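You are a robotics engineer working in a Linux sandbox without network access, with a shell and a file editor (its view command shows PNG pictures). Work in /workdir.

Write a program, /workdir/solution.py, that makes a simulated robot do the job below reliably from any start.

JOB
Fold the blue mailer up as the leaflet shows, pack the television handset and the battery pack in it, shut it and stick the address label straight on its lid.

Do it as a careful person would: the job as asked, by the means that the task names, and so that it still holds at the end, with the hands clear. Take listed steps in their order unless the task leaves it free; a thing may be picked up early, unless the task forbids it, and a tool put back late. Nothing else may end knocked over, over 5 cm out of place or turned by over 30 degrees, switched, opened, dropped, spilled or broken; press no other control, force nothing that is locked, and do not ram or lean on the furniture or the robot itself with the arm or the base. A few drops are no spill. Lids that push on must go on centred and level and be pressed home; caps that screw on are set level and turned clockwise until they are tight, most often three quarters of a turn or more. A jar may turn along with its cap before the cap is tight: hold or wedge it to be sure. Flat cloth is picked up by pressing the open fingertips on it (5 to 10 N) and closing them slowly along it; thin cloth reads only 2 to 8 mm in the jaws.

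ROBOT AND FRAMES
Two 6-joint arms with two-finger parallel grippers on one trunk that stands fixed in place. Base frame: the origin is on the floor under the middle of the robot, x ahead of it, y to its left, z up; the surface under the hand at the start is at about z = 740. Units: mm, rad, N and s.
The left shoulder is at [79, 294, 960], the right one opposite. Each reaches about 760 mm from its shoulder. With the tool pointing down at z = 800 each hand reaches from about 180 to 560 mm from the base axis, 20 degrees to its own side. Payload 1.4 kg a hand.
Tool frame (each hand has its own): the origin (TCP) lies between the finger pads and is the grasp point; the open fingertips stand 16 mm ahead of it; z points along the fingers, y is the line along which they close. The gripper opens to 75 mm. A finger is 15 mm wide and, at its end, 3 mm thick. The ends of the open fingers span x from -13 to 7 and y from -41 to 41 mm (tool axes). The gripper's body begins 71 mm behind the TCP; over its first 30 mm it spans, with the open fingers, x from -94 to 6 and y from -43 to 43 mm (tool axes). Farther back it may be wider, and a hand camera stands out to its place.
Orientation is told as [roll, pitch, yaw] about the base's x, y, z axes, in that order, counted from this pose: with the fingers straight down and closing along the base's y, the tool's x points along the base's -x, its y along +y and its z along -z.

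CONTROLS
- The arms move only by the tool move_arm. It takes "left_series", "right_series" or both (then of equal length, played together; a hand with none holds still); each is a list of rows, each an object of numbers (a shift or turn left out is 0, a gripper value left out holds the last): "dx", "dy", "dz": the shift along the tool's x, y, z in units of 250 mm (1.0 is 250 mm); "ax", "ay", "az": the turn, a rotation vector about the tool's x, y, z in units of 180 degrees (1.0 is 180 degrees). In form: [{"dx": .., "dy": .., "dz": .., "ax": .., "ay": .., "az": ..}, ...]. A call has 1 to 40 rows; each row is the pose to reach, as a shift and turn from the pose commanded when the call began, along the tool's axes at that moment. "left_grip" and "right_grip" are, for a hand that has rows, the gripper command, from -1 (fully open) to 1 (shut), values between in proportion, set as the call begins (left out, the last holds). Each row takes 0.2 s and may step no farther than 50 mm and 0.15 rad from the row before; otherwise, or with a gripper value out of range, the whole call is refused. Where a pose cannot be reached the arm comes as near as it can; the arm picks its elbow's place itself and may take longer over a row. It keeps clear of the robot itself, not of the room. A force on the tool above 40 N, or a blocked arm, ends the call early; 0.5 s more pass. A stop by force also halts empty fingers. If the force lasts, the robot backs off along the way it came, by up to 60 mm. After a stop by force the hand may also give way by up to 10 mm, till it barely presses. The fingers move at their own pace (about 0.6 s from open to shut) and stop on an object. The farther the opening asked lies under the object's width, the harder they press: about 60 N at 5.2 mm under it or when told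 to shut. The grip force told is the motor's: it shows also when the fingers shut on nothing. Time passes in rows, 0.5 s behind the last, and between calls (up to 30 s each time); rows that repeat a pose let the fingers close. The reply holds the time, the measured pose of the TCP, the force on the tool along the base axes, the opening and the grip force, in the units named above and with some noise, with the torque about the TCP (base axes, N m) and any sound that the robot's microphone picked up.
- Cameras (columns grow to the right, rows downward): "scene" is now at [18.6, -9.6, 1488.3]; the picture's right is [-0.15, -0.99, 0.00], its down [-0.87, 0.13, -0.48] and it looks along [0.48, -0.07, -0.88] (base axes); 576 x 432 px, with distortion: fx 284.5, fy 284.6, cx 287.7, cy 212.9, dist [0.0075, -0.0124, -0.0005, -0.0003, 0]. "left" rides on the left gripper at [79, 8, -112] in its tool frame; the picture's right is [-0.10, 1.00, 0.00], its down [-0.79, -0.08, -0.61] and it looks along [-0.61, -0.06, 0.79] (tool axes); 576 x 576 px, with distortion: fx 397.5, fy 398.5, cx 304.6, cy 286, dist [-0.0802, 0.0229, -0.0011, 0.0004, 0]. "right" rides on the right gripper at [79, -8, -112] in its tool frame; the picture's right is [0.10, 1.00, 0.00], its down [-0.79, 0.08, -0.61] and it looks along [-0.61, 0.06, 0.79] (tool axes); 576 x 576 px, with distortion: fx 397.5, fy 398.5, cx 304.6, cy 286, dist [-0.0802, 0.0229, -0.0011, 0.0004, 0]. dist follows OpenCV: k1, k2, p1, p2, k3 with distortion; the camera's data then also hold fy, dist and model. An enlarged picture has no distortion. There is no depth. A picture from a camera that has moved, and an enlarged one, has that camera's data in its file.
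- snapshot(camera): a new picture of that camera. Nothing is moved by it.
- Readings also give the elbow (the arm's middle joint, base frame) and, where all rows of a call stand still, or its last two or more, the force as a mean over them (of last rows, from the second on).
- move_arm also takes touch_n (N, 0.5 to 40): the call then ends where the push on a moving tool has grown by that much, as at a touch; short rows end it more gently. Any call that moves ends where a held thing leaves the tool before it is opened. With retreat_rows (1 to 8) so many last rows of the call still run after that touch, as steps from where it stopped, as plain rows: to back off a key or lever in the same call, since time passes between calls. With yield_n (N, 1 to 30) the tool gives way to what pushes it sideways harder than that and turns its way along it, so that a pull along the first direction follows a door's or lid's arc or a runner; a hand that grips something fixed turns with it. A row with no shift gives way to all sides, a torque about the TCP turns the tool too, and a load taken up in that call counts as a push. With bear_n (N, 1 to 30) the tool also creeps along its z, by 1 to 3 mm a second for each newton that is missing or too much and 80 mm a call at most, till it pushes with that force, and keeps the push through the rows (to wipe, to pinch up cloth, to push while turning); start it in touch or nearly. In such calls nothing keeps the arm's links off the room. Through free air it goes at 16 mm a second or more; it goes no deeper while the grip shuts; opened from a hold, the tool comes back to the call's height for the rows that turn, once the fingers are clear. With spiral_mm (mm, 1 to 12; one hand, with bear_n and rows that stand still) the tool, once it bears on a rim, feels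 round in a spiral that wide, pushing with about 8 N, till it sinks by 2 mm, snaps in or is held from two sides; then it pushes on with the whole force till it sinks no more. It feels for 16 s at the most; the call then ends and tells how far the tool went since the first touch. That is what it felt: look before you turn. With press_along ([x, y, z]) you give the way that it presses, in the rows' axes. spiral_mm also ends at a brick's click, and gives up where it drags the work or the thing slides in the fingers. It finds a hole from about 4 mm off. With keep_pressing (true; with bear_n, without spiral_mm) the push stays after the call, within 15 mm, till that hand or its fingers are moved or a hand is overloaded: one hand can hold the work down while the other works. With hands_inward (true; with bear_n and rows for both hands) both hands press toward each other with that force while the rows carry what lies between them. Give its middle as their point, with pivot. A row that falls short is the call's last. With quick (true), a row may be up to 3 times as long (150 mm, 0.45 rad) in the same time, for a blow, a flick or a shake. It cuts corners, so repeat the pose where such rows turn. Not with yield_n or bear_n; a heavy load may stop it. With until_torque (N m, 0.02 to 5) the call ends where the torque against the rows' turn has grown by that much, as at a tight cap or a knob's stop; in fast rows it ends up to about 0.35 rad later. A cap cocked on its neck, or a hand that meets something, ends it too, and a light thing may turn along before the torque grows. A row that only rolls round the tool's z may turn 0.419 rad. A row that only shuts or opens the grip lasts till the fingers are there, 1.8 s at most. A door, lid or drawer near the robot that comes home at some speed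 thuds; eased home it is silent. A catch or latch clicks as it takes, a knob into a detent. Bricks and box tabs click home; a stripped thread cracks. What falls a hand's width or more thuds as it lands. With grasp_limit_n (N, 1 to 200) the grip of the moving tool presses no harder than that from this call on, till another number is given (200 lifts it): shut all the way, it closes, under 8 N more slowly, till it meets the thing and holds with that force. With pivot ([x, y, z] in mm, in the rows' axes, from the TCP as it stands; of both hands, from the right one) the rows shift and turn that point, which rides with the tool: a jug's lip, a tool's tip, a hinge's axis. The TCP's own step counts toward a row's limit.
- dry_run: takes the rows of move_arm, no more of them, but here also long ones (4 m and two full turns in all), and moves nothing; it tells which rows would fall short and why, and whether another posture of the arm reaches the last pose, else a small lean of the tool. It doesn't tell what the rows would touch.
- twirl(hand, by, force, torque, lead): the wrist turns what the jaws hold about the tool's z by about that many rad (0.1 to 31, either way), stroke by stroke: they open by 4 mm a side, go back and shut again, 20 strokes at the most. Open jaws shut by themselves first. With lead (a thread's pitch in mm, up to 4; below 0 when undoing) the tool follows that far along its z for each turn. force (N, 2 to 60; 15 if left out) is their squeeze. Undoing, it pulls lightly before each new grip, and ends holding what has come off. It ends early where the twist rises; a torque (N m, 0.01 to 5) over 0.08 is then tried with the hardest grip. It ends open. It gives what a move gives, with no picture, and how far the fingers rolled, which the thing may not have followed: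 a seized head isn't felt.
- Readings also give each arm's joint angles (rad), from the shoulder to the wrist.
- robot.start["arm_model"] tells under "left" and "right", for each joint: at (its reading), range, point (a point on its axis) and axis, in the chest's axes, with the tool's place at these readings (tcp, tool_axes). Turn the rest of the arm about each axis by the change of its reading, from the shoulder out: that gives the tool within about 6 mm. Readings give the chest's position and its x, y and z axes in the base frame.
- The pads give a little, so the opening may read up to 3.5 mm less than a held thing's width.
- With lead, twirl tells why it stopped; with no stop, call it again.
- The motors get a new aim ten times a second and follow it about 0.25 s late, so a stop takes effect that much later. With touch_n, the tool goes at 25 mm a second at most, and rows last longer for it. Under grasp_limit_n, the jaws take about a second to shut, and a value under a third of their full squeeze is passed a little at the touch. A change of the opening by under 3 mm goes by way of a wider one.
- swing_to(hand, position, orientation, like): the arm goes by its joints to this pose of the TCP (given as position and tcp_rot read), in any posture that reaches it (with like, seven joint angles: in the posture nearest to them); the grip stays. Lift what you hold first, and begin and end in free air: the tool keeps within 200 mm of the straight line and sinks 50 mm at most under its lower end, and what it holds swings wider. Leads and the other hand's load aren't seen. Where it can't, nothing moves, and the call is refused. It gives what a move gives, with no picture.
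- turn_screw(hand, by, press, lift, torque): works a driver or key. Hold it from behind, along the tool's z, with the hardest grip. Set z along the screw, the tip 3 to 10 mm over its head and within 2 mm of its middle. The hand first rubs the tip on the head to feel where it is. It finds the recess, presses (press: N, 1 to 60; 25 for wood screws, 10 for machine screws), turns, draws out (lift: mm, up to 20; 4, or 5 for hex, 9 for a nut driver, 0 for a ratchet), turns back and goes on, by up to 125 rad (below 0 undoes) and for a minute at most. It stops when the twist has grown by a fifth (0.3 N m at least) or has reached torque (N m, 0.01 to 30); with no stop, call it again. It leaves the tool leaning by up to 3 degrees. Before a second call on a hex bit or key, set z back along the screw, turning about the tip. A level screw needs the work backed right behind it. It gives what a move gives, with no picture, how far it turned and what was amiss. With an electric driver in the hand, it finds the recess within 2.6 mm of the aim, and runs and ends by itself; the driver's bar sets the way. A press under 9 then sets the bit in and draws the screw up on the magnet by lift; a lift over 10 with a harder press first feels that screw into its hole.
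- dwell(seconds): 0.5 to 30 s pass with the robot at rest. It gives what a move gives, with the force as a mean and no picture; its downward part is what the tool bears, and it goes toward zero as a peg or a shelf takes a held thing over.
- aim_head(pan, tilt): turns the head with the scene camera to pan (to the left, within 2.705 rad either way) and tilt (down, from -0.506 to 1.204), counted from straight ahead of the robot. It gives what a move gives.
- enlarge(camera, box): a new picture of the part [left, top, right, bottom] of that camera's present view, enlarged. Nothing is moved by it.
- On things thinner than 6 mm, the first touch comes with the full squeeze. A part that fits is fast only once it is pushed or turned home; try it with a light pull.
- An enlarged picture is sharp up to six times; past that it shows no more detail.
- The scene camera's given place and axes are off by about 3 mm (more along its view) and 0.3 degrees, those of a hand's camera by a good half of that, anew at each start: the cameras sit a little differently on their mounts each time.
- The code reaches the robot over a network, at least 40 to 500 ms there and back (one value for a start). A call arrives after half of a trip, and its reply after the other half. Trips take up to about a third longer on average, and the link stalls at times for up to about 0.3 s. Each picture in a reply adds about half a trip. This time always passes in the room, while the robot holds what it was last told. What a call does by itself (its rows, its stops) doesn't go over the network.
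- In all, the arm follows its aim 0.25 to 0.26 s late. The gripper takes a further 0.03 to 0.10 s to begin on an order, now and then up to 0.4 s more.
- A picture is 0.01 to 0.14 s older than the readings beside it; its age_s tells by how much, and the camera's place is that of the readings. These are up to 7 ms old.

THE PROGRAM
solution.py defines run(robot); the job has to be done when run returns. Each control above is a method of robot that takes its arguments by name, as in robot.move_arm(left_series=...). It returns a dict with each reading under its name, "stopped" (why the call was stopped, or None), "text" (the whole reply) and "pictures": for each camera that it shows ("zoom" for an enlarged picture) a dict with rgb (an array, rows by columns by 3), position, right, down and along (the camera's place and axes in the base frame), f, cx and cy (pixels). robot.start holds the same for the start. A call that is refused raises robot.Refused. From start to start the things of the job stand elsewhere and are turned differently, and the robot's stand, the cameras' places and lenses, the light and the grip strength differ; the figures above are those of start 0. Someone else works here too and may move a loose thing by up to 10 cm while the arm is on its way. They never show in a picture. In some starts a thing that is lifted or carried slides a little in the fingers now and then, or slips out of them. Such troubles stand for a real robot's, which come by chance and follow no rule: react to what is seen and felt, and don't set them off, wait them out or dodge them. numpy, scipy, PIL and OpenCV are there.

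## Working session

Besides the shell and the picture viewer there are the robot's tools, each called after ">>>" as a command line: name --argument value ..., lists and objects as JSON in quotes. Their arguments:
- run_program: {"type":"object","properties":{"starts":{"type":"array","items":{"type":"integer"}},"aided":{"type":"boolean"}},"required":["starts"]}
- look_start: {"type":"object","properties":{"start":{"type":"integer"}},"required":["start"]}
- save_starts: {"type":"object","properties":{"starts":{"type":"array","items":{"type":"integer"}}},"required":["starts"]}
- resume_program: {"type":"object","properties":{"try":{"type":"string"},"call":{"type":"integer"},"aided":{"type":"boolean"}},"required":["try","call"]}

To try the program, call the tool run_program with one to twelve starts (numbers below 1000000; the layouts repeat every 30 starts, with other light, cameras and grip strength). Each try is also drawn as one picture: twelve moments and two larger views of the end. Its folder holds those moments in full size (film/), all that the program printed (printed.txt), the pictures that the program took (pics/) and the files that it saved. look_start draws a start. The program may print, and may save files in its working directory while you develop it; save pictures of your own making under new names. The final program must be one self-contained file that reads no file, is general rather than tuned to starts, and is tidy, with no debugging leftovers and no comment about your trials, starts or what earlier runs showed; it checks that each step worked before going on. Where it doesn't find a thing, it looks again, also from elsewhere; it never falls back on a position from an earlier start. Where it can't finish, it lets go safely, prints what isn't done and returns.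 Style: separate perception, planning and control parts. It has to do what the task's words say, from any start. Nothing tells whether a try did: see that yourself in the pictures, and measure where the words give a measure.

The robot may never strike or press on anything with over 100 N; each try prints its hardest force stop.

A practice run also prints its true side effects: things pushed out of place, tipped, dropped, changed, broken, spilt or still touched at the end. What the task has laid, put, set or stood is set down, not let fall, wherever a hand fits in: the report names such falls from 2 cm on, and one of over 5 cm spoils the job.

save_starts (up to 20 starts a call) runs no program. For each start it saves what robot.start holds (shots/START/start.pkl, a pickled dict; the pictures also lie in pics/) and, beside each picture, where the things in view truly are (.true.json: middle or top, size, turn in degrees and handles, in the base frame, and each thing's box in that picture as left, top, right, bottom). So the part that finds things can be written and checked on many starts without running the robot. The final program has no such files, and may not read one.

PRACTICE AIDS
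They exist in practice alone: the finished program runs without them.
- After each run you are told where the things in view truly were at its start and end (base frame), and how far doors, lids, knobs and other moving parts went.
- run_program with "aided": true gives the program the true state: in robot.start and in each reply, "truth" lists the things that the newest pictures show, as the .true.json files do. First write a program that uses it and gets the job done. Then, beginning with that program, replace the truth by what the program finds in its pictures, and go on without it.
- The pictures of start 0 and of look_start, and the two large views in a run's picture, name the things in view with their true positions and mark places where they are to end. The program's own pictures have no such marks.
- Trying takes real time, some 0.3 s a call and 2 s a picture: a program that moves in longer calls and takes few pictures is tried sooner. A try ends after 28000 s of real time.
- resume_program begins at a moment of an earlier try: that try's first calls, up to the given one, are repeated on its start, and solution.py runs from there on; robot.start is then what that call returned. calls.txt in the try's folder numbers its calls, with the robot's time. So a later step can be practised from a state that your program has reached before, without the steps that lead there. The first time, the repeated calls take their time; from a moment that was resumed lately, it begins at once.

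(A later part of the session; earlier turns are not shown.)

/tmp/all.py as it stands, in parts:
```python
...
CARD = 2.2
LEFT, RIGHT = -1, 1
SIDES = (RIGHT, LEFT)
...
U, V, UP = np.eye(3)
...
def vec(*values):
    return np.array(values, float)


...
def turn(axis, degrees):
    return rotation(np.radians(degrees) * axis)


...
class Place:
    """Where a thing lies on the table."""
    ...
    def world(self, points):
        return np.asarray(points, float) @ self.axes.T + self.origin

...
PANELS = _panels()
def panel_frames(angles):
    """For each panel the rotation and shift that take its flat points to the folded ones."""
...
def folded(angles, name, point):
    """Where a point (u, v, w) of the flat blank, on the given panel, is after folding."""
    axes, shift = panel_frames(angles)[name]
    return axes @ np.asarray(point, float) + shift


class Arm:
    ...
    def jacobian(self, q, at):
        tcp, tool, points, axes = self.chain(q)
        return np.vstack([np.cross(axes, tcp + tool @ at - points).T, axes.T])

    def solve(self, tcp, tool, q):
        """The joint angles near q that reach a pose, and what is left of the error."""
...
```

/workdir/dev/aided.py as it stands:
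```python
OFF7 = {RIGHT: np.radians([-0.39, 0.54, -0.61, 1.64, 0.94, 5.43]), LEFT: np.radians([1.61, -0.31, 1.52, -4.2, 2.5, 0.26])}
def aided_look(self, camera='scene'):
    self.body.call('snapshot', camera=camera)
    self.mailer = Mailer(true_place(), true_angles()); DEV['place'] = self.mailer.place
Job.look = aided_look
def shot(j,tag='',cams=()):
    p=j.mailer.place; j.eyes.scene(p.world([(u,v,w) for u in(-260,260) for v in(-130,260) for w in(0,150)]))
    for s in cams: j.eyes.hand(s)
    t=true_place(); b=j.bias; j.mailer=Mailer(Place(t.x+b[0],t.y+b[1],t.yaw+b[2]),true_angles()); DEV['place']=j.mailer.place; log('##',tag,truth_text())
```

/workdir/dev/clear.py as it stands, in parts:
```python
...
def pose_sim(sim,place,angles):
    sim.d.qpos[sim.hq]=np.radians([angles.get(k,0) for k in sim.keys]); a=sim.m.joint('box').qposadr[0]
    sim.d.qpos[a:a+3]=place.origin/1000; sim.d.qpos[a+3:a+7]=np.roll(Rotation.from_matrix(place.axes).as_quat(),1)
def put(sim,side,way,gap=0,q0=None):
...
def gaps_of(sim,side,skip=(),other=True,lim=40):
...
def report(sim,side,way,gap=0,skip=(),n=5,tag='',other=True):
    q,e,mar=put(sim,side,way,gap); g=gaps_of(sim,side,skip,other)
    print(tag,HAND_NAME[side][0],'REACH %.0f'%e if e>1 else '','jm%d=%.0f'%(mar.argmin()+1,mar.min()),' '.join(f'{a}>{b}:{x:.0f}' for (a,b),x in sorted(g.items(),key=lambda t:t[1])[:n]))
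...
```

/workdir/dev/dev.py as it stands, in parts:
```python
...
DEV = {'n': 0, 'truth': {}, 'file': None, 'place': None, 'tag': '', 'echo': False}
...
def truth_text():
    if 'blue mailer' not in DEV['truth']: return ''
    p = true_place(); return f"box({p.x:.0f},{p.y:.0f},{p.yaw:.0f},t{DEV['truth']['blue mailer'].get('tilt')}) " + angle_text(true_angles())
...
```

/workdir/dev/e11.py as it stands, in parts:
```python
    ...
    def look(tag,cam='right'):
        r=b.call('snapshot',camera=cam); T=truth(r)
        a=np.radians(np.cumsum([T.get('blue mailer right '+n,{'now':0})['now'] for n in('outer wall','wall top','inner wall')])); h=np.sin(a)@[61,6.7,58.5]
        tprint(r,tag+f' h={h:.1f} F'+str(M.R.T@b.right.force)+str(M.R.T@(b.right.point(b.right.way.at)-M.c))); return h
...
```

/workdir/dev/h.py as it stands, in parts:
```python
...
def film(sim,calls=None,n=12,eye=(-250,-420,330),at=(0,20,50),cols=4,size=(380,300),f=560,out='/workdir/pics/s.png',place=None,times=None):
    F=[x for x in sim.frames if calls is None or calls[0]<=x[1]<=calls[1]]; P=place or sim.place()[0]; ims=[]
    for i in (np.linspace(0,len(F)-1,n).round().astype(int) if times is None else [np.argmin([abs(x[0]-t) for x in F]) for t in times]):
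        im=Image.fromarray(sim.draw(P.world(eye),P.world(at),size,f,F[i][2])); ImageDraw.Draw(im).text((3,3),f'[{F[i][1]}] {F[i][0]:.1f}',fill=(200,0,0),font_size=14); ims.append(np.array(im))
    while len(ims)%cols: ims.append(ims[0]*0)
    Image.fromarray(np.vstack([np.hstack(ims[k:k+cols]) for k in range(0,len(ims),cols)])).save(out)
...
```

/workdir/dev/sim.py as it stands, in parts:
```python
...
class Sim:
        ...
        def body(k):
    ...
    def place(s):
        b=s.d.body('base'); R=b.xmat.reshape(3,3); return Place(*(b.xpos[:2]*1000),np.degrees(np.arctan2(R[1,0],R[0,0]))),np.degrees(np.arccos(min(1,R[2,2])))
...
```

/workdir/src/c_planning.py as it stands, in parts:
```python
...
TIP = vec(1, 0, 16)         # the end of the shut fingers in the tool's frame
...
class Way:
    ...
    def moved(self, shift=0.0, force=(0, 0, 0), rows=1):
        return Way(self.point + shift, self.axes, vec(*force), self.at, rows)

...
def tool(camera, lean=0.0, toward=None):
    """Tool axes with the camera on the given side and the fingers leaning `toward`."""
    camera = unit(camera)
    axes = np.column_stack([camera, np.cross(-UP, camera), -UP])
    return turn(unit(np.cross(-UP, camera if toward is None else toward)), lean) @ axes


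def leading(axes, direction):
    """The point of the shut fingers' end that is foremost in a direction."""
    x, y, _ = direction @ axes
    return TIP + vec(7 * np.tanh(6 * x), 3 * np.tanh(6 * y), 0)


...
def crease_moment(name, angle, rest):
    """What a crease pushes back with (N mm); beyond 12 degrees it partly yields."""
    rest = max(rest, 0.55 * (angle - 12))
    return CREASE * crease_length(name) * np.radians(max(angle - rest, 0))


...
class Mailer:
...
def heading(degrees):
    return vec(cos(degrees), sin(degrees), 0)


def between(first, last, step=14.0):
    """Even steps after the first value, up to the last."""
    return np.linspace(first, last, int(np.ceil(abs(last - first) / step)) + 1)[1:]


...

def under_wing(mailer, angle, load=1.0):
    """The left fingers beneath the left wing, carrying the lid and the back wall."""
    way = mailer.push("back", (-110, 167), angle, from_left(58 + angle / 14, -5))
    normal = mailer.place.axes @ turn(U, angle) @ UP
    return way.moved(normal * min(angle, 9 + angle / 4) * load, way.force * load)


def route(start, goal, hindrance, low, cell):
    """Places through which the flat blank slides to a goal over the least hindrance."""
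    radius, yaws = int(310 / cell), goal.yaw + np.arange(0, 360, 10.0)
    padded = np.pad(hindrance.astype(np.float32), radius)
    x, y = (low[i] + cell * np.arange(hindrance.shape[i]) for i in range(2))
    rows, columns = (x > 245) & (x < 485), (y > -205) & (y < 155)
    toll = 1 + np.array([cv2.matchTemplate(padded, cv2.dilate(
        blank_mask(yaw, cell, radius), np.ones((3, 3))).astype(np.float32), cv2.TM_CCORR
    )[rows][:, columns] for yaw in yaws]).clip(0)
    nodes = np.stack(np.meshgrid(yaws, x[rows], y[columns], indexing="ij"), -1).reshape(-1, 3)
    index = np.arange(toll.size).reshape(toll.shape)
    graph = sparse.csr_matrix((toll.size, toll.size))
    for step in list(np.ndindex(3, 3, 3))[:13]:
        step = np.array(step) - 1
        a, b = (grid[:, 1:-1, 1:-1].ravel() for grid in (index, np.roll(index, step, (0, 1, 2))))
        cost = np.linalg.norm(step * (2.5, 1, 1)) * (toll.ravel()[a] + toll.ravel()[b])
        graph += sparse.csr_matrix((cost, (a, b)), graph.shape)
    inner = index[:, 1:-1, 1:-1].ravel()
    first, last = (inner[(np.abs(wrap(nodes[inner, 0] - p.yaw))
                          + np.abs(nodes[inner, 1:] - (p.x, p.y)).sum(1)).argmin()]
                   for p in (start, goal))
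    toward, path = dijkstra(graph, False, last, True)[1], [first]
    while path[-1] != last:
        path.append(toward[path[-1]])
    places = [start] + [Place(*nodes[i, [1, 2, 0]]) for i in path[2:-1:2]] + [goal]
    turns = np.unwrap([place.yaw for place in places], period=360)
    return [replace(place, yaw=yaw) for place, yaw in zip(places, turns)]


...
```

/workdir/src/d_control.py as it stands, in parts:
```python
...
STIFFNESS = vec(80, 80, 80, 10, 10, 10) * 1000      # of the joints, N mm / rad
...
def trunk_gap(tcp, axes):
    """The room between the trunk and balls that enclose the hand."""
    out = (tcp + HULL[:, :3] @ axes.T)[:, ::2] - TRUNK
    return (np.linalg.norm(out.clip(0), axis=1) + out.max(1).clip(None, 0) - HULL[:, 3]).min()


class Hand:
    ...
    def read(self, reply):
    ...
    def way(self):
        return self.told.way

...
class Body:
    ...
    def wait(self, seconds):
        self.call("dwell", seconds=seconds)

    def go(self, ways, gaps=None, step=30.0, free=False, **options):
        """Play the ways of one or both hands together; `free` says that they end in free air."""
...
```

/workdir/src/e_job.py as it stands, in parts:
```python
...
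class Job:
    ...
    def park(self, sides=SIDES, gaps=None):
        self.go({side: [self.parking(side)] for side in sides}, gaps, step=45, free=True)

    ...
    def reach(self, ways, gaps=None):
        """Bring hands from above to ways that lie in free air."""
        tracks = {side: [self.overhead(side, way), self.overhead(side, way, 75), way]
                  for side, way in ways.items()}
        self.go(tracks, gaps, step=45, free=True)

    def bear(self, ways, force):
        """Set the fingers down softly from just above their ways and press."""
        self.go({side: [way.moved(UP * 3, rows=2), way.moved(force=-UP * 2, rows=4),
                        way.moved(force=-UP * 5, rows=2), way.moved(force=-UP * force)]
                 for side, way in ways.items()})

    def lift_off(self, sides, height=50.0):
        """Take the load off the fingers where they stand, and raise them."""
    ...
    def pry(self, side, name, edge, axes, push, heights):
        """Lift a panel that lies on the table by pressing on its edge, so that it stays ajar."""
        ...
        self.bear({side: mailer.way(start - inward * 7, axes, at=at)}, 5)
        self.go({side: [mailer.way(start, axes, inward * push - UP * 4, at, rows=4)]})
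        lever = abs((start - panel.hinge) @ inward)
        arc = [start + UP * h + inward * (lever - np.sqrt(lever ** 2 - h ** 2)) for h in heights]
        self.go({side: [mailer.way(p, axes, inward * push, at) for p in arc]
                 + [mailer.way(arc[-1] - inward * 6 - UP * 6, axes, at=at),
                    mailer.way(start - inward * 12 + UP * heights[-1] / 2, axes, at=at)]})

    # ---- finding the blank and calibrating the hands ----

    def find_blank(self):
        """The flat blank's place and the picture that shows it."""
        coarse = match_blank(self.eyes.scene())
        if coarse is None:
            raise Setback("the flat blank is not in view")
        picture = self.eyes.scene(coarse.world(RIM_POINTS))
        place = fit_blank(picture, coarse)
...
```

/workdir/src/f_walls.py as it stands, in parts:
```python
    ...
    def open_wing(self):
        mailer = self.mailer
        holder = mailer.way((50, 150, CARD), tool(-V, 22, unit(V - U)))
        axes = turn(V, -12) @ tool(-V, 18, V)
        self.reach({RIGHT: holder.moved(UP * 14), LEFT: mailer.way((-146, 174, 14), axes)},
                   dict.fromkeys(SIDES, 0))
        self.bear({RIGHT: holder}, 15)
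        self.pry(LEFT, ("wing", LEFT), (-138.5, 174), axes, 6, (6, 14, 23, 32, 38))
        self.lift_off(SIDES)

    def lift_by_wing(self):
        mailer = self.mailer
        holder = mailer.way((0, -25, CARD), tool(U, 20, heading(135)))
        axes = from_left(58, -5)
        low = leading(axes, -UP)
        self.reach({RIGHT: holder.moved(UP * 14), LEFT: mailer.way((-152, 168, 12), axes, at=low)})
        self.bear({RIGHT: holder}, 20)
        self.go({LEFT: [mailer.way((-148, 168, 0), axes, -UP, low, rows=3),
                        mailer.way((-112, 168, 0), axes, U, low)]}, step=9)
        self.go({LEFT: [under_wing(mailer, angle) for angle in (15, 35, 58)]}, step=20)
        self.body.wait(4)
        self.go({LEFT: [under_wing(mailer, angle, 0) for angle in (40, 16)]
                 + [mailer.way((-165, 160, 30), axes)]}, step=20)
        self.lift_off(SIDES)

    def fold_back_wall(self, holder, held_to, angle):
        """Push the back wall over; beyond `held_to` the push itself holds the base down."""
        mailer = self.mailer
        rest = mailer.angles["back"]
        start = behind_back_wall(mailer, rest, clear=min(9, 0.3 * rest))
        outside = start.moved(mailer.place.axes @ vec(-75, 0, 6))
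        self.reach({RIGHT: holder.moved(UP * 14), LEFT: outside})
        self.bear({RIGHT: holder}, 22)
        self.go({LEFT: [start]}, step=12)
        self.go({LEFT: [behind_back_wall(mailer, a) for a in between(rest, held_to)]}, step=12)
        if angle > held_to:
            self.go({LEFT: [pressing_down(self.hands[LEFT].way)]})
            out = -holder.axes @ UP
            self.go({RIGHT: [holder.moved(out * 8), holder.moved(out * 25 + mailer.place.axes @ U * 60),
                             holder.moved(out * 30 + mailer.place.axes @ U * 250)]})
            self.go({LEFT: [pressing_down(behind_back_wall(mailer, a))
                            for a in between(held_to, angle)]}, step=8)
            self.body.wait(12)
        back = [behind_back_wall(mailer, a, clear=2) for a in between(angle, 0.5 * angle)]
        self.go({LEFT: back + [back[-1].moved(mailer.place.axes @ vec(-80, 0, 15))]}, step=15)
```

```bash
cd /workdir && cat runs/025_start15/log.txt | cut -c1-220 | sed -n 1,400p | grep -v "park\b" | tail -120; ls start0 start0/pics
```

```text
calibration {0: 1, 1: 3, -1: 3} [-0.  -0.9  0.9 -3.3 -1.7  1.3 -1.2  0.3 -0.1 -0.7 -0.9  0.3] [-0.5 -1.7  2.9  0.   0.2 -1.4  0.7 -0.3 -0.9 -0.5 -0.2 -0.3 -0.1 -0.2  0.5  0.1 -0.  -0. ] rms [1.  0.3 0.6 0.6 0.7 0.8 0.5] 
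[15] reach<slide t=22 |r[133 -32  14] F[0 1 2] g0 |l[-133   20   16] F[0 0 1] g0 box(424,-19,-68,t0)
[16] bear<slide t=25 |r[133 -33   3] F[ 0 -2 13] g0 |l[-135   19    2] F[-2 -2 13] g0 box(424,-19,-68,t0)
[17] slide<square_up t=29 |r[  38 -181    4] F[1 4 8] g0 |l[-189  -34    2] F[2 4 8] g0 box(315,3,-87,t0)
[18] lift_off<slide t=31 |r[  38 -178   57] F[-1  0 -2] g0 |l[-187  -31   55] F[ 1 -1 -2] g0 box(315,3,-87,t0)
[20] scene<find_blank box(315,3,-87,t0)
[21] scene<find_blank box(315,3,-87,t0)
[22] reach<slide t=41 |r[137  -6  17] F[0 1 2] g0 |l[-136    3   16] F[0 2 2] g0 box(315,3,-87,t0)
[23] bear<slide t=44 |r[137  -6   4] F[ 1 -1 15] g0 |l[-137    2    2] F[-1  0 12] g0 box(315,3,-87,t0)
[24] slide<square_up t=45 |r[131 -33   4] F[0 5 9] g0 |l[-145  -13    1] F[ 2  5 11] g0 box(301,7,-89,t0)
[25] slide<square_up t=47 |l[-143  -11    2] F[ 1  2 14] g0 box(301,7,-89,t0)
[26] slide<square_up t=48 box(301,7,-89,t0)
[27] lift_off<slide t=50 |r[128 -29  56] F[ 1 -1 -2] g0 |l[-142   -7   54] F[ 1  2 -2] g0 box(301,7,-89,t0)
[29] scene<find_blank box(301,7,-89,t0)
[30] scene<find_blank box(301,7,-89,t0)
[31] run<run t=57 |r[339 -66 245] F[-1  0 -2] g75 |l[-322  -46  245] F[ 0 -2  0] g75 box(301,7,-89,t0)
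[32] calibrate<run t=60 |r[148   3 111] F[-1  1  0] g75 |l[-151   -1  108] F[-1  0  0] g75 box(301,7,-89,t0)
[33] hand<calibrate box(301,7,-89,t0)
[34] hand<calibrate box(301,7,-89,t0)
[35] calibrate<run t=66 |r[130 -21 120] F[0 4 0] g75 |l[-131  -19  121] F[1 2 0] g75 box(301,7,-89,t0)
[36] hand<calibrate box(301,7,-89,t0)
[37] hand<calibrate box(301,7,-89,t0)
[38] calibrate<run t=70 |r[101 -61 111] F[0 4 0] g75 |l[-100  -60  112] F[0 3 0] g75 box(301,7,-89,t0)
[39] hand<calibrate box(301,7,-89,t0)
[40] hand<calibrate box(301,7,-89,t0)
[41] calibrate<run t=73 |r[107 -87 123] F[ 1  0 -1] g75 |l[-107  -89  122] F[ 0  0 -1] g75 box(301,7,-89,t0)
[42] hand<calibrate box(301,7,-89,t0)
[43] hand<calibrate box(301,7,-89,t0)
[45] scene<calibrate box(301,7,-89,t0)
calibration {0: 1, 1: 4, -1: 4} [ 0.1 -0.7  1.1 -3.7 -1.4  1.3 -1.3  0.3 -0.1 -0.8 -0.7  0.3] [-0.6 -1.9  2.7 -0.2 -0.1 -1.9  0.7  0.3 -1.3 -0.7  0.2 -0.  -0.9 -0.6  0.4  0.2 -0.4 -0.1] rms [1.  0.4 0.4 0.6 0.8 0.9 0.5 0
placed Place(x=np.float64(307.2806917435342), y=np.float64(11.586024292275662), yaw=np.float64(-88.02117435699259)) Place(x=301.0, y=7.0, yaw=-89.0)
[46] checkpoint<run t=80 |r[341 -67 242] F[ 0 -3 -2] g75 box(301,7,-89,t0)
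=== checkpoint flat at call 46
[47] reach<open_wing t=84 |r[ 48 147  15] F[1 0 2] g0 |l[-146  172   13] F[0 0 1] g0 box(301,7,-89,t0)
[48] bear<open_wing t=87 |r[ 51 146   3] F[ 2 -3 19] g0 box(301,7,-89,t0)
[49] bear<pry t=89 |l[-151  173   -1] F[-1 -4  8] g0 box(301,7,-89,t0)
[50] pry<open_wing t=91 |l[-139  171    0] F[-8 -6  6] g0 box(301,7,-89,t0)
[51] pry<open_wing t=94 |l[-154  174   18] F[ 1 -1  1] g0 box(301,7,-89,t0)
[52] lift_off<open_wing t=96 |r[ 50 147  54] F[ 1 -2 -2] g0 |l[-153  177   68] F[ 0 -3 -2] g0 box(301,7,-89,t0)
[53] scene<shot box(301,7,-89,t0)
[54] hand<shot box(301,7,-89,t0)
## wing box(301,7,-89,t0) 
[55] reach<open_wing t=98 |r[ 50 150  15] F[0 1 1] g0 |l[-145  172   13] F[0 1 3] g0 box(301,7,-89,t0)
[56] bear<open_wing t=102 |r[ 53 147   3] F[ 1 -1 18] g0 box(301,7,-89,t0)
[57] bear<pry t=104 |l[-150  176   -1] F[ 0 -2  7] g0 box(301,7,-89,t0)
[58] pry<open_wing t=106 |l[-138  174    0] F[-7 -5  5] g0 box(301,7,-89,t0)
[59] pry<open_wing t=109 |l[-154  177   19] F[ 0 -3  3] g0 box(301,7,-89,t0)
[60] lift_off<open_wing t=111 |r[ 52 150  55] F[ 0  0 -1] g0 |l[-154  179   70] F[ 0  0 -2] g0 box(301,7,-89,t0)
[61] scene<shot box(301,7,-89,t0)
[62] hand<shot box(301,7,-89,t0)
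## wing box(301,7,-89,t0) 
[63] reach<open_wing t=113 |r[ 50 150  16] F[0 2 1] g0 |l[-146  174   15] F[ 0 -2  2] g0 box(301,7,-89,t0)
[64] bear<open_wing t=116 |r[ 52 147   3] F[ 1  1 18] g0 box(301,7,-89,t0)
[65] bear<pry t=119 |l[-151  172   -1] F[-1 -4  7] g0 box(301,7,-89,t0)
[66] pry<open_wing t=121 |l[-138  172    0] F[-8 -5  5] g0 box(301,7,-89,t0)
[67] pry<open_wing t=123 |l[-155  177   17] F[1 1 2] g0 box(301,7,-89,t0)
[68] lift_off<open_wing t=126 |r[ 51 149  54] F[ 2 -1 -2] g0 |l[-155  181   69] F[-1 -3 -3] g0 box(301,7,-89,t0)
[69] scene<shot box(301,7,-89,t0)
[70] hand<shot box(301,7,-89,t0)
## wing box(301,7,-89,t0) 
[71] reach<open_wing t=128 |r[ 51 149  16] F[0 1 0] g0 |l[-146  174   14] F[0 1 1] g0 box(301,7,-89,t0)
[72] bear<open_wing t=131 |r[ 54 144   3] F[ 1  0 19] g0 box(301,7,-89,t0)
[73] bear<pry t=134 |l[-152  175   -1] F[ 1 -1  7] g0 box(301,7,-89,t0)
[74] pry<open_wing t=136 |l[-138  174    0] F[-7 -3  5] g0 box(301,7,-89,t0)
[75] pry<open_wing t=138 |l[-155  177   18] F[1 2 1] g0 box(301,7,-89,t0) Lw=21
[76] lift_off<open_wing t=140 |r[ 53 147  56] F[ 1  0 -2] g0 |l[-155  182   70] F[ 0  0 -1] g0 box(301,7,-89,t0) Lw=21
[77] scene<shot box(301,7,-89,t0) Lw=21
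[78] hand<shot box(301,7,-89,t0) Lw=21
## wing box(301,7,-89,t0) Lw=21
[79] reach<lift_by_wing t=146 |r[  0 -26  17] F[0 0 1] g0 |l[-152  174   15] F[ 0 -3  1] g0 box(301,7,-89,t0) Lw=21
TRUNK right [282.3  10.7 742.2] -1
TRUNK right [282.3  10.7 742.2] -8
[80] bear<lift_by_wing t=149 |r[  7 -29   4] F[ 1 -1 26] g0 box(301,8,-89,t0) Lw=21
[81] lift_by_wing<run t=151 |l[-112  168    3] F[-3  4 -3] g0 box(301,7,-89,t0) Lw=29
[82] lift_by_wing<run t=154 |l[-110   95  109] F[-1  4 -2] g0 box(301,7,-89,t0) Lw=25
[83] lift_by_wing<run t=158 box(301,8,-89,t0) Lw=25
[84] lift_by_wing<run t=161 |l[-166  162   31] F[ 1 -4  1] g0 box(301,8,-89,t0) Lw=25
TRUNK right [280.5   7.2 742.9] 0
[85] lift_off<lift_by_wing t=163 |r[  3 -25  56] F[ 0  0 -1] g0 |l[-166  164   80] F[ 0  0 -2] g0 box(301,8,-89,t0) Lw=25
[86] scene<shot box(301,8,-89,t0) Lw=25
[87] hand<shot box(301,8,-89,t0) Lw=25
## lift box(301,8,-89,t0) Lw=25
[88] checkpoint<run t=165 box(301,8,-89,t0) Lw=25
=== checkpoint ajar at call 88
[89] reach<fold_back_wall t=167 |r[  1 -24  14] F[0 0 2] g0 |l[-165  133    5] F[ 1 -4  3] g0 box(301,8,-89,t0) Lw=25
TRUNK right [282.3  11.7 742.2] -5
TRUNK right [282.3  11.7 742.2] -12
[90] bear<fold_back_wall t=170 |r[  7 -30   2] F[ 1 -1 26] g0 box(301,8,-89,t0) Lw=25
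[91] fold_back_wall<run t=173 |l[-97 138   7] F[-6  2  4] g0 box(301,8,-89,t0) Lw=34
[92] fold_back_wall<run t=177 |l[-91   7  58] F[-1  5 -2] g0 box(301,7,-89,t0) Lw=34
[93] fold_back_wall<run t=180 |l[-169  106   66] F[ 2 -3  1] g0 box(301,7,-89,t0) Lw=32
TRUNK right [280.9   9.1 742. ] -5
TRUNK right [279.6   6.5 741.9] -1
[94] lift_off<run t=183 |r[  5 -26  55] F[ 0  1 -3] g0 |l[-168  108  114] F[ 0  0 -2] g0 box(301,7,-89,t0) Lw=32
[96] scene<shot box(301,7,-89,t0) Lw=32
## pass1 box(301,7,-89,t0) Lw=32
[97] reach<slide t=192 |r[130 -11  16] F[-1  1  2] g0 |l[-132  -12   14] F[0 0 2] g0 box(301,7,-89,t0) Lw=32
[98] bear<slide t=194 |r[130 -12   3] F[-1  0 13] g0 |l[-132  -13    2] F[-2 -1 14] g0 box(301,7,-89,t0) Lw=32
[99] slide<run t=196 |r[134  89   6] F[ 0 -2  2] g0 |l[-130   77    3] F[-2 -9 10] g0 box(377,5,-90,t0) Lw=32
[100] slide<run t=198 |r[134  71   4] F[-1  2 -1] g0 |l[-126   96    4] F[2 3 0] g0 box(381,4,-93,t0) Lw=32
[101] slide<run t=199 |r[133  64   4] F[-1  3 -1] g0 |l[-128   79    4] F[1 4 0] g0 box(377,4,-92,t0) Lw=32
[102] lift_off<slide t=201 |r[132  68  58] F[ 0  1 -2] g0 |l[-127   82   56] F[ 1  0 -2] g0 box(376,4,-92,t0) Lw=32
[104] scene<shot box(376,4,-92,t0) Lw=32
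## slid box(376,4,-92,t0) Lw=32
[105] checkpoint<run t=207 box(376,4,-92,t0) Lw=32
=== checkpoint half at call 105
[106] reach<fold_back_wall t=211 |r[  6 -31  14] F[0 0 2] g0 |l[-165  131    5] F[ 2 -9  5] g0 box(376,4,-92,t0) Lw=31
[107] bear<fold_back_wall t=214 |r[  8 -32   3] F[ 1 -1 26] g0 box(378,5,-92,t0) Lw=31
[108] fold_back_wall<run t=217 |l[-98 137   6] F[-4  5  2] g0 box(378,5,-92,t0) Lw=36
[109] fold_back_wall<run t=221 |l[-93 -13  38] F[-1  4 -2] g0 box(378,5,-92,t0) Lw=36
[110] fold_back_wall<run t=222 |l[-102   -8   28] F[0 3 1] g0 box(378,5,-92,t0) Lw=36
[111] fold_back_wall<run t=226 |r[256 -51  24] F[-2  0 -2] g0 box(378,4,-92,t0) Lw=36
[112] fold_back_wall<run t=228 |l[-108  -26    5] F[-1  4  0] g0 box(378,4,-92,t0) Lw=36
[113] fold_back_wall<run t=241 box(378,4,-92,t0) Lw=36
[114] fold_back_wall<run t=244 |l[-169   86   74] F[ 1 -2  0] g0 box(378,4,-92,t0) Lw=32
[116] scene<shot box(378,4,-92,t0) Lw=32
## pass2 box(378,4,-92,t0) Lw=32
[117] checkpoint<run t=250 box(378,4,-92,t0) Lw=32
=== checkpoint back at call 117
real time 398
start0:
pics

start0/pics:
000_left.json
000_left.png
000_right.json
000_right.png
000_scene.json
000_scene.png
```

View /workdir/runs/025_start15/film.png

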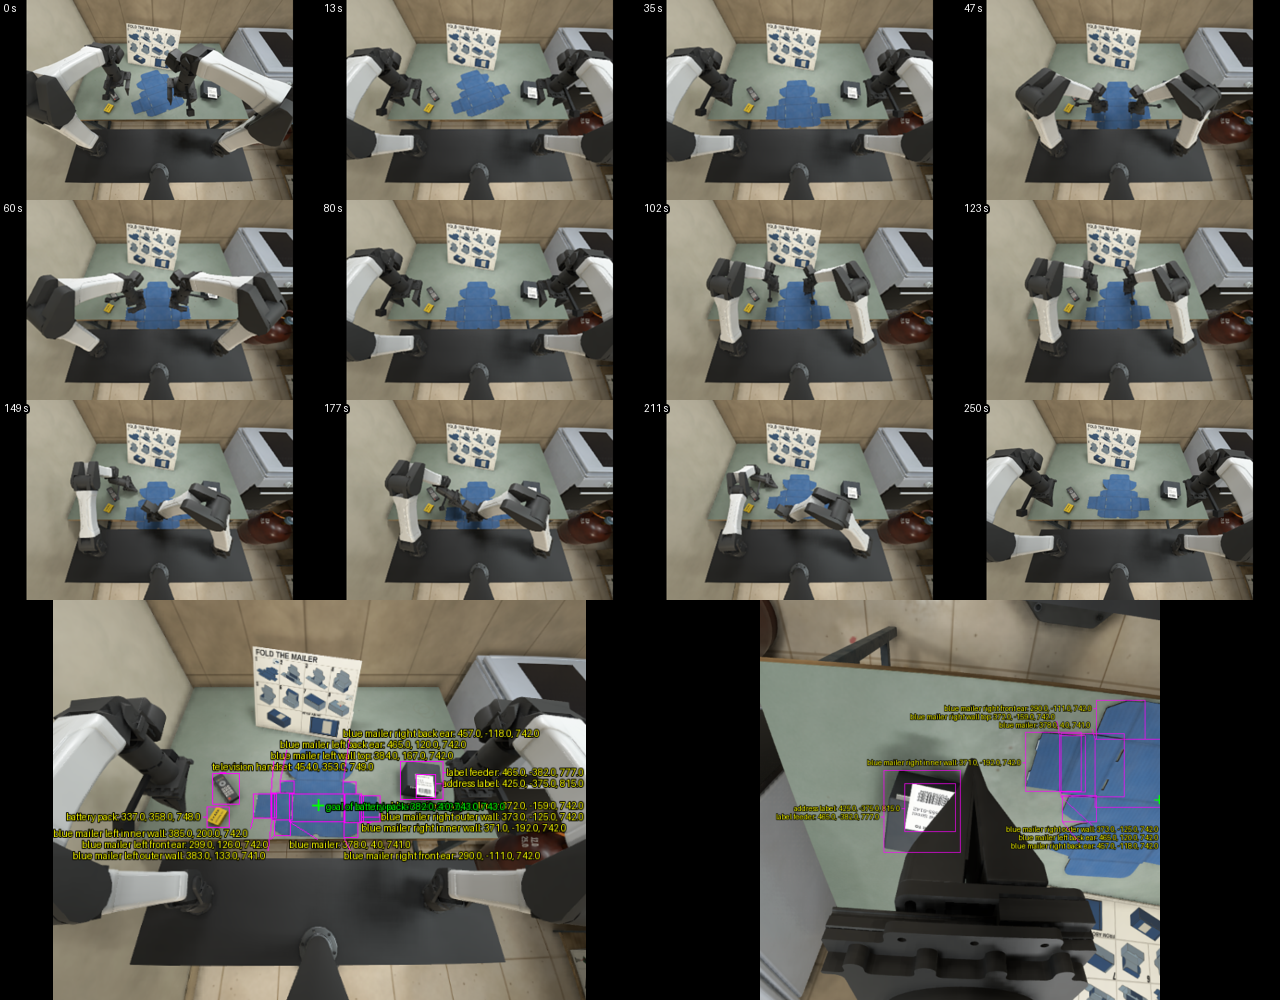

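```bash
cd /workdir && cat > /tmp/c1.py <<'E'
exec(open('/workdir/dev/h.py').read())
sim=Sim(Place(305,17,-90),[]); P=Place(305,17,-90)
def wing_grip(P,th,lam,al,psi,vg,d=20):
    A={'back':th,'lid':lam,('wing',LEFT):al}
    R,s=panel_frames(A)['wing',LEFT]
    ax=turn(UP,psi)@tool(-V,90,U)
    m=Mailer(P,A)
    return A,m.way(R@vec(-87-d,vg,1.1)+s,R@ax)
import itertools
for al,psi in ((35,0),(45,0),(60,0),(45,-15),(45,15),(35,-20)):
    print('al',al,'psi',psi)
    for th,lam in ((0,0),(60,0),(90,0),(100,-10),(110,-25),(140,-25),(140,-50),(140,-70)):
        A,w=wing_grip(P,th,lam,al,psi,178); pose_sim(sim,P,A)
        report(sim,LEFT,w,2,skip=(('f0,f1,f2','wingL'),),n=3,tag=f'  {th},{lam} trunk{trunk_gap(w.tcp,w.axes):.0f}',other=False)
E
python3 /tmp/c1.py
```

```text
al 35 psi 0
  0,0 trunk212 l  jm5=33 f3>wingL:0 f0>table:9 f1>table:16
  60,0 trunk115 l  jm3=27 f0>lid:20 f3>wingL:21 f1>lid:36
  90,0 trunk58 l REACH 126 jm3=0 cam>table:-13 f1>outerL:0 stick>table:15
  100,-10 trunk49 l REACH 133 jm3=0 cam>table:-16 stick>table:11 f0>outerL:13
  110,-25 trunk52 l REACH 103 jm3=0 cam>table:-8 cam>plate:13 stick>table:20
  140,-25 trunk-41 l REACH 134 jm3=0 cam>table:-96 stick>table:-68 body>plate:-59
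  140,-50 trunk7 l REACH 205 jm3=0 f0>table:-49 f1>table:-41 cam>table:-35
  140,-70 trunk34 l REACH 24 jm4=0 cam>table:12 f3>wingL:23 f0>lid:25
al 45 psi 0
  0,0 trunk212 l  jm5=43 f0>table:12 f0>lid:20 f3>wingL:20
  60,0 trunk96 l  jm3=22 f0>lid:20 f3>wingL:20 f1>lid:36
  90,0 trunk37 l REACH 133 jm3=0 cam>table:-19 f0>outerL:-14 f0>table:-12
  100,-10 trunk28 l REACH 142 jm3=0 f0>table:-24 cam>table:-24 f1>table:-15
  110,-25 trunk35 l REACH 106 jm3=0 cam>table:-13 f0>outerL:2 f0>table:4
  140,-25 trunk-66 l REACH 97 jm3=0 body>plate:-73 wrist2>plate:-52 motor>plate:-42
  140,-50 trunk-9 l REACH 256 jm3=0 f0>table:-110 f1>table:-97 f2>table:-83
  140,-70 trunk14 l REACH 18 jm3=0 f3>wingL:12 f0>lid:14 cam>table:20
al 60 psi 0
  0,0 trunk213 l  jm4=45 f0>table:16 f0>lid:20 f3>wingL:20
  60,0 trunk74 l  jm3=20 f0>lid:20 f3>wingL:21 f1>lid:36
  90,0 trunk17 l REACH 140 jm3=0 f0>table:-31 f1>table:-20 cam>table:-19
  100,-10 trunk12 l REACH 149 jm3=0 f0>table:-41 f1>table:-31 cam>table:-24
  110,-25 trunk15 l REACH 111 jm3=0 cam>table:-9 f0>outerL:-4 f0>table:-2
  140,-25 trunk-95 l REACH 81 jm4=0 cam>table:-58 body>plate:-53 wrist2>plate:-42
  140,-50 trunk-13 l REACH 217 jm3=0 f0>table:-107 f1>table:-94 f2>table:-81
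  140,-70 trunk-9 l REACH 22 jm3=0 f3>wingL:-0 f0>lid:0 f0>flap:9
al 45 psi -15
  0,0 trunk251 l  jm4=2 f0>table:11 f3>wingL:17 f1>table:17
  60,0 trunk106 l  jm3=37 f3>wingL:17 f0>lid:18 f1>lid:30
  90,0 trunk50 l  jm3=1 f3>wingL:17 f0>lid:18 f1>lid:30
  100,-10 trunk39 l REACH 5 jm3=0 body>wingL:0 f0>lid:14 f3>wingL:14
  110,-25 trunk31 l  jm3=1 f3>wingL:17 f0>lid:18 f1>lid:30
  140,-25 trunk-37 l REACH 132 jm5=0 cam>plate:-50 stick>plate:-33 body>plate:14
  140,-50 trunk3 l REACH 26 jm3=0 f3>wingL:-9 body>wingL:0 f0>lid:2
  140,-70 trunk16 l  jm3=8 f3>wingL:17 f0>lid:18 f1>lid:30
al 45 psi 15
  0,0 trunk179 l  jm5=48 f3>wingL:0 f0>table:11 f0>lid:18
  60,0 trunk96 l REACH 28 jm4=0 cam>innerL:8 cam>table:10 f0>lid:20
  90,0 trunk10 l REACH 257 jm3=0 f0>table:-97 f1>table:-86 f2>table:-74
  100,-10 trunk-0 l REACH 156 jm3=0 cam>table:-87 body>plate:-58 stick>table:-57
  110,-25 trunk-2 l REACH 165 jm3=0 body>plate:-67 cam>table:-56 wrist2>plate:-48
  140,-25 trunk-49 l REACH 174 jm1=0 wrist2>plate:-64 link2>plate:-63 motor>plate:-59
  140,-50 trunk-38 l REACH 132 jm3=0 cam>table:-96 stick>table:-70 body>plate:-50
  140,-70 trunk4 l REACH 203 jm3=0 f0>table:-76 f1>table:-64 f2>table:-53
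al 35 psi -20
  0,0 trunk264 l REACH 28 jm4=0 f0>table:-7 f1>table:-0 body>table:5
  60,0 trunk131 l  jm5=42 f3>wingL:17 f0>lid:18 f1>lid:28
  90,0 trunk71 l  jm3=9 f3>wingL:17 f0>lid:18 f1>lid:28
  100,-10 trunk61 l  jm3=7 f3>wingL:17 f0>lid:18 f1>lid:28
  110,-25 trunk53 l  jm3=9 f3>wingL:17 f0>lid:18 f1>lid:28
  140,-25 trunk-11 l REACH 124 jm3=0 cam>table:-76 wrist2>plate:-63 motor>plate:-55
  140,-50 trunk24 l REACH 14 jm3=0 f0>lid:8 f3>wingL:9 f1>lid:17
  140,-70 trunk41 l  jm3=17 f3>wingL:17 f0>lid:18 f1>lid:28
```

```bash
cd /workdir && cat > /tmp/c1.py <<'E'
exec(open('/workdir/dev/h.py').read())
sim=Sim(Place(305,17,-90),[])
def wing_grip(P,th,lam,al,psi,vg,d=20):
    A={'back':th,'lid':lam,('wing',LEFT):al}
    R,s=panel_frames(A)['wing',LEFT]
    ax=turn(UP,psi)@tool(-V,90,U)
    m=Mailer(P,A)
    return A,m.way(R@vec(-87-d,vg,1.1)+s,R@ax)
def path(P,al,psi,ths,lamf,vg=180,dx=0):
    A_=sim.arms['left']; q=None; out=[]
    for th in ths:
        Pp=Place(P.x+dx*min(th/60,1),P.y,P.yaw)
        A,w=wing_grip(Pp,th,lamf(th),al(th),psi,vg); pose_sim(sim,Pp,A)
        h='left'
        if q is None: q,e,mar=put(sim,LEFT,w,2)
        else:
            q,e=A_.solve(w.tcp,w.axes,q); sim.d.qpos[sim.jq[h]]=q; mar=np.degrees(np.minimum(q-A_.low,A_.high-q))
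        g=gaps_of(sim,LEFT,(('f0,f1,f2,f3','wingL'),('f0,f1','lid'),('f0','table')),False); g={k:x for k,x in g.items() if x!=0}
        k=min(g,key=g.get) if g else ('','')
        out.append(f"{th}:"+(f'R{e:.0f} ' if e>1 else '')+f"j{mar.argmin()+1}={mar.min():.0f},{k[0]}>{k[1][:6]}={g.get(k,40):.0f},T{trunk_gap(w.tcp,w.axes):.0f}")
    return ' '.join(out)
ths=(0,30,60,80,100,120,140)
for dx in (0,80):
  for psi in (0,-10):
    for a1 in (0,20,40):
        for nm_,lamf in (('lam0',lambda t:0),('lam-25',lambda t:np.interp(t,(80,120),(0,-25)))):
            print(dx,psi,a1,nm_,path(Place(305,17,-90),lambda t:np.interp(t,(0,60),(45,a1)),psi,ths,lamf,dx=dx).split(' ',2)[2])
E
python3 /tmp/c1.py
```

```text
0 0 0 lam0 60:R27 j4=0,cam>table=-16,T194 80:R65 j5=0,cam>table=22,T153 100:R90 j5=0,cam>table=17,T105 120:R108 j5=0,cam>table=-0,T45 140:R112 j5=0,cam>table=-36,T-14
0 0 0 lam-25 60:R27 j4=0,cam>table=-16,T194 80:R65 j5=0,cam>table=22,T153 100:R77 j5=0,cam>table=22,T121 120:R89 j5=0,cam>table=13,T91 140:R109 j5=0,cam>table=-11,T37
0 0 20 lam0 60:j5=19,cam>table=28,T147 80:j4=0,cam>table=21,T119 100:R177 j3=0,cam>table=-15,T68 120:R384 j3=0,wrist2>plate=-46,T9 140:R173 j3=0,cam>table=-93,T-38
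0 0 20 lam-25 60:j5=19,cam>table=28,T147 80:j4=0,cam>table=21,T119 100:R73 j4=0,cam>table=-6,T86 120:R163 j3=0,cam>table=-15,T54 140:R392 j3=0,wrist2>plate=-43,T0
0 0 40 lam0 60:j3=24,>=40,T106 80:R33 j4=0,cam>innerL=17,T81 100:R243 j3=0,f1>table=-64,T10 120:R295 j1=0,stick>plate=-49,T-42 140:R277 j1=0,body>plate=-70,T-58
0 0 40 lam-25 60:j3=24,>=40,T106 80:R33 j4=0,cam>innerL=17,T81 100:R113 j3=0,cam>table=-12,T46 120:R229 j3=0,f1>table=-65,T5 140:R263 j1=0,stick>plate=-46,T-55
0 -10 0 lam0 60:j5=8,cam>table=22,T207 80:j5=8,cam>table=37,T159 100:j5=8,cam>table=39,T105 120:j5=9,cam>table=30,T49 140:R47 j3=0,cam>table=-21,T-26
0 -10 0 lam-25 60:j5=8,cam>table=22,T207 80:j5=8,cam>table=37,T159 100:j5=8,>=40,T125 120:j5=8,cam>table=33,T92 140:j5=9,cam>table=17,T42
0 -10 20 lam0 60:j5=22,f0>flap=40,T156 80:j5=23,f0>flap=40,T127 100:R6 j4=0,cam>table=26,T69 120:R228 j3=0,cam>table=-62,T8 140:R159 j3=0,cam>table=-94,T-46
0 -10 20 lam-25 60:j5=22,f0>flap=40,T156 80:j5=23,f0>flap=40,T127 100:j3=13,f0>flap=40,T92 120:j4=3,cam>table=28,T56 140:R223 j3=0,cam>table=-61,T-0
0 -10 40 lam0 60:j3=34,f1>flap=40,T112 80:j3=11,f0>flap=39,T77 100:R109 j3=0,cam>table=-17,T34 120:R115 j3=0,cam>table=-95,T-47 140:R130 j5=0,cam>table=-117,T-78
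0 -10 40 lam-25 60:j3=34,f1>flap=40,T112 80:j3=11,f0>flap=39,T77 100:j3=0,f0>flap=39,T54 120:R88 j3=0,cam>table=-10,T32 140:R223 j1=0,wrist2>plate=-48,T-45
80 0 0 lam0 60:R46 j4=0,cam>table=-16,T274 80:R19 j4=0,cam>table=7,T232 100:R76 j5=0,cam>table=15,T185 120:R92 j5=0,cam>table=-2,T117 140:R100 j5=0,cam>table=-35,T66
80 0 0 lam-25 60:R46 j4=0,cam>table=-16,T274 80:R19 j4=0,cam>table=7,T232 100:R65 j5=0,cam>table=18,T201 120:R75 j5=0,cam>table=10,T171 140:R93 j5=0,cam>table=-11,T109
80 0 20 lam0 60:j5=19,cam>table=28,T227 80:j4=14,cam>table=21,T197 100:R99 j4=0,cam>table=-31,T144 120:R285 j3=0,cam>table=-24,T81 140:R485 j3=0,wrist2>plate=-45,T42
80 0 20 lam-25 60:j5=19,cam>table=28,T227 80:j4=14,cam>table=21,T197 100:R11 j4=0,cam>table=12,T164 120:R85 j4=0,cam>table=-28,T133 140:R274 j3=0,cam>table=-24,T73
80 0 40 lam0 60:j5=44,>=40,T186 80:j4=6,cam>innerL=28,T155 100:R171 j3=0,cam>table=-22,T83 120:R224 j3=0,cam>table=-97,T38 140:R200 j4=0,cam>table=-146,T22
80 0 40 lam-25 60:j5=44,>=40,T186 80:j4=6,cam>innerL=28,T155 100:R53 j4=0,cam>table=-4,T114 120:R152 j3=0,cam>table=-20,T74 140:R188 j3=0,cam>table=-94,T25
80 -10 0 lam0 60:R3 j4=0,cam>table=21,T287 80:j5=8,cam>table=37,T237 100:j5=8,cam>table=39,T184 120:j5=8,cam>table=30,T114 140:j5=9,cam>table=18,T54
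80 -10 0 lam-25 60:R3 j4=0,cam>table=21,T287 80:j5=8,cam>table=37,T237 100:j5=8,>=40,T204 120:j5=8,cam>table=33,T171 140:j5=8,cam>table=17,T108
80 -10 20 lam0 60:j5=21,f0>flap=40,T236 80:j5=22,f0>flap=40,T204 100:j4=14,cam>table=29,T148 120:R142 j4=0,cam>table=-43,T82 140:R342 j3=0,cam>table=-62,T34
80 -10 20 lam-25 60:j5=21,f0>flap=40,T236 80:j5=22,f0>flap=40,T204 100:j5=23,f0>flap=40,T169 120:j4=19,cam>table=28,T135 140:R131 j4=0,cam>table=-45,T74
80 -10 40 lam0 60:j5=45,f0>flap=39,T192 80:j3=29,f0>flap=39,T157 100:R54 j4=0,cam>table=-0,T96 120:R268 j3=0,f1>table=-75,T29 140:R290 j1=0,link2>plate=-54,T2
80 -10 40 lam-25 60:j5=45,f0>flap=39,T192 80:j3=29,f0>flap=39,T157 100:j4=16,f0>flap=39,T134 120:R33 j4=0,cam>table=10,T91 140:R255 j3=0,f1>table=-76,T18
```

```bash
cd /workdir && python3 - <<'E'
import re
s=open('src/c_planning.py').read()
a=s.index('def under_wing'); b=s.index('def route')
s=s[:a]+'''def on_wing(mailer, angle, load=1.0):
    """The left fingers shut on the left wing, carrying the lid and the back wall to an angle."""
    wing = np.interp(angle, (0, 70), (48, 20))
    frames = panel_frames({"back": angle, "lid": DEV.get("lam", 0), ("wing", LEFT): wing})
    frame, shift = frames["wing", LEFT]
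    axes = frame @ turn(UP, -10) @ tool(-V, 90, U)
    tip = frame @ vec(-109, 176, CARD / 2) + shift
    crease = folded({"back": angle}, "back", (tip[0], 115.2, CARD / 2))
    force = crease_moment("back", angle, 0) / 61 * load * turn(U, angle) @ UP
    return mailer.way(crease, axes, force, TIP + (crease - tip) @ axes)


'''+s[b:]
open('src/c_planning.py','w').write(s)
s=open('src/e_job.py').read()
a=s.index('    def pry'); b=s.index('    # ---- finding')
s=s[:a]+'''    def pry(self, side, name, edge, axes, push, height):
        """Lift a panel that lies on the table by pressing on its edge, so that it stays ajar."""
        mailer, panel = self.mailer, PANELS[name]
        inward = np.cross(UP, panel.axis) * -1
        at = leading(axes, inward)
        start = vec(*edge, 0)
        lever = abs((start - panel.hinge) @ inward)
        self.bear({side: mailer.way(start - inward * 8, axes, at=at)}, 4)
        self.go({side: [mailer.way(start, axes, inward * (push + 3) - UP * 3, at, rows=6)]})
        self.go({side: [mailer.way(start, axes, inward * push, at, rows=4),
                        mailer.way(start + UP * 6, axes, inward * push, at, rows=5)]})
        arc = [start + UP * h + inward * (lever - np.sqrt(lever ** 2 - h ** 2))
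               for h in between(6, height, 7)]
        pushes = np.linspace(push, 0.55 * push, len(arc))
        self.go({side: [mailer.way(p, axes, inward * force, at) for p, force in zip(arc, pushes)]
                 + [mailer.way(arc[-1] - inward * 6 - UP * 6, axes, at=at),
                    mailer.way(start - inward * 12 + UP * height / 2, axes, at=at)]})

'''+s[b:]
open('src/e_job.py','w').write(s)
s=open('src/f_walls.py').read()
s=s.replace("axes, 6, (6, 14, 23, 32, 38))","axes, 8, 38)")
a=s.index('    def lift_by_wing'); b=s.index('    def fold_back_wall')
s=s[:a]+'''    def lift_by_wing(self, angle=88.0):
        mailer, gap = self.mailer, 42
        holder = mailer.way((0, -15, CARD), tool(U, 16, heading(150)))
        grip = on_wing(mailer, 0)
        lower = TIP + vec(0, gap / 2 + 3, 0)
        low = [replace(grip, point=mailer.place.world((u, 178, w)), at=lower)
               for u, w in ((-156, 12), (-152, 3), (-118, 3))]
        self.reach({RIGHT: holder.moved(UP * 14), LEFT: low[0]}, {LEFT: gap, RIGHT: 0})
        self.bear({RIGHT: holder}, 18)
        self.go({LEFT: low[1:]}, step=9)
        self.go({LEFT: [grip.moved(rows=5)]}, {LEFT: 0})
        self.go({LEFT: [on_wing(mailer, a) for a in between(0, angle)]}, step=20)
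        self.body.wait(6)
        if DEV.get("hook"): DEV["hook"]()  # DEV
        back = [on_wing(mailer, a, 0) for a in between(angle, 0.55 * angle)]
        self.go({LEFT: back}, step=20)
        self.go({}, {LEFT: 30})
        self.go({LEFT: [back[-1].moved(-50 * back[-1].axes @ UP)]})
        self.lift_off(SIDES)

'''+s[b:]
open('src/f_walls.py','w').write(s)
E
cat > /tmp/t4.py <<'E'
exec(open('/workdir/dev/h.py').read())
sim=Sim(Place(305,17,-90),[]); j=Job(sim); j.park(gaps={1:0,-1:0}); j.look(); sim.rec=True
j.open_wing(); j.look(); j.lift_by_wing(); j.look(); print(truth_text())
film(sim,n=12,eye=(-420,-250,330),at=(-40,90,50))
E
python3 /tmp/t4.py
```

```text
[6] pry<open_wing t=13 |l[-141  174    3] F[-14  -9   6] g-0 box(305,17,-90,t0)    L.f+0>table:8 L.f-0>wingL:11 R.f-0>lid:20
[7] pry<open_wing t=16 |l[-140  175    9] F[-9 -3 -3] g-0 box(305,17,-90,t0) Lw=7   L.f+0>table:5 L.f-0>wingL:8 R.f-0>lid:18
[8] pry<open_wing t=18 |l[-158  177   19] F[0 2 2] g-0 box(305,17,-90,t0) Lw=21   L.f-0>wingL:8 R.f-0>lid:18
[9] lift_off<open_wing t=20 |r[ 46 154  63] F[ 2 -2 -2] g-0 |l[-157  182   77] F[ 1 -2 -2] g-0 box(305,16,-90,t0) Lw=21   R.f-0>lid:18
[13] lift_by_wing<<module> t=30 |l[-104  181   23] F[-2 19 -2] g42 box(305,16,-90,t0) Lw=28   L.f+1>wingL:2 R.f+0>base0:21
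[14] lift_by_wing<<module> t=32 |l[-106  181   22] F[-1 17 -1] g2 box(305,16,-90,t0) Lw=48   L.f+0>wingL:22 L.f+1>wingL:27 L.f-0>wingL:22 L.f-1>wingL:22 R.f+0>base0:28
[15] lift_by_wing<<module> t=35 |r[ 6 -9  4] F[ 1  1 21] g-0 |l[-110   52  125] F[-4  5  8] g2 box(303,-2,-84,t0) B=70 L=17 Lw=15   L.f+0>wingL:61 L.f+1>wingL:74 L.f-0>wingL:66 L.f-1>wingL:86 R.f+0>base0:40
[16] lift_by_wing<<module> t=41 |r[10 -8  4] F[ 1  0 21] g-0 |l[-107   42  121] F[-2  3  5] g1 box(295,-22,-81,t0) B=64 L=22 Lw=12   L.f+0>wingL:108 L.f+1>wingL:56 L.f-0>wingL:99 L.f-1>wingL:80 R.f+0>base0:65
[17] lift_by_wing<<module> t=44 |r[9 0 4] F[ 2  1 19] g-0 |l[-106  118   97] F[ 0 -7  1] g1 box(303,-22,-85,t0) B=35 L=12 Lw=25   L.f+0>wingL:87 L.f-0>wingL:83 R.f+0>base0:30
[18] lift_by_wing<<module> t=45 |l[-106  126  100] F[ 0 -5  1] g30 box(303,-22,-85,t0) B=33 L=5 Lw=22   L.f+0>wingL:42 L.f-0>wingL:21 R.f+0>base0:22
[19] lift_by_wing<<module> t=46 |l[-153  120  127] F[ 2 -1 -3] g30 box(303,-22,-85,t0) B=33 L=5 Lw=22   R.f+0>base0:22
[20] lift_off<lift_by_wing t=48 |r[ 5  3 61] F[ 1 -2 -2] g-0 |l[-154  124  184] F[ 2 -1 -2] g30 box(303,-23,-85,t0) B=33 L=5 Lw=22   R.f+0>base0:22
box(303,-23,-85,t0) B=33 L=5 Lw=22
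```

```bash
cd /workdir && cat > /tmp/c2.py <<'E'
exec(open('/workdir/dev/h.py').read())
sim=Sim(Place(305,17,-90),[]); A=sim.arms['left']; print(np.degrees(A.low),np.degrees(A.high),np.degrees(A.home))
m=Mailer(Place(305,17,-90),dict.fromkeys(PANELS,0.)); q=None
for th in (0,15,30,45,60,75,88):
    w=on_wing(m,th)
    if q is None: q,e,_=put(sim,LEFT,w,2)
    q,e=A.solve(w.tcp,w.axes,q); J=A.jacobian(q,TIP); C=J@np.diag(1/STIFFNESS)@J.T
    print(th,np.degrees(q),round(e,1),'stiff N/mm',1/np.diag(C)[:3],'svd',np.linalg.svd(J*vec(1,1,1,200,200,200)[:,None])[1][-1].round())
E
python3 /tmp/c2.py
```

```text
[-148.  -88.    2.  -88.    2. -118.] [173. 118. 175.  88. 178. 118.] [43.5 16.4 79.4 84.2 90.4 43.2]
0 [ 7.6 72.2 50.6 63.8 47.5  1.2] 0.0 stiff N/mm [0.2 0.2 0.2] svd 35.0
15 [ 6.5 53.4 80.4 39.  43.4 -1.4] 0.0 stiff N/mm [0.2 0.3 0.2] svd 52.0
30 [  5.4  40.1 101.2  18.7  38.7  -5. ] 0.0 stiff N/mm [0.2 0.3 0.2] svd 55.0
45 [  4.4  30.  118.    0.4  33.6  -9.6] 0.0 stiff N/mm [0.2 0.3 0.2] svd 53.0
60 [  3.3  22.8 131.9 -16.4  28.  -15.6] 0.0 stiff N/mm [0.2 0.4 0.2] svd 46.0
75 [  2.8  17.5 145.5 -34.9  24.4 -20.9] 0.0 stiff N/mm [0.2 0.5 0.3] svd 40.0
88 [  3.4  16.5 159.1 -59.9  25.2 -21.7] 0.0 stiff N/mm [0.2 0.5 0.3] svd 35.0
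```

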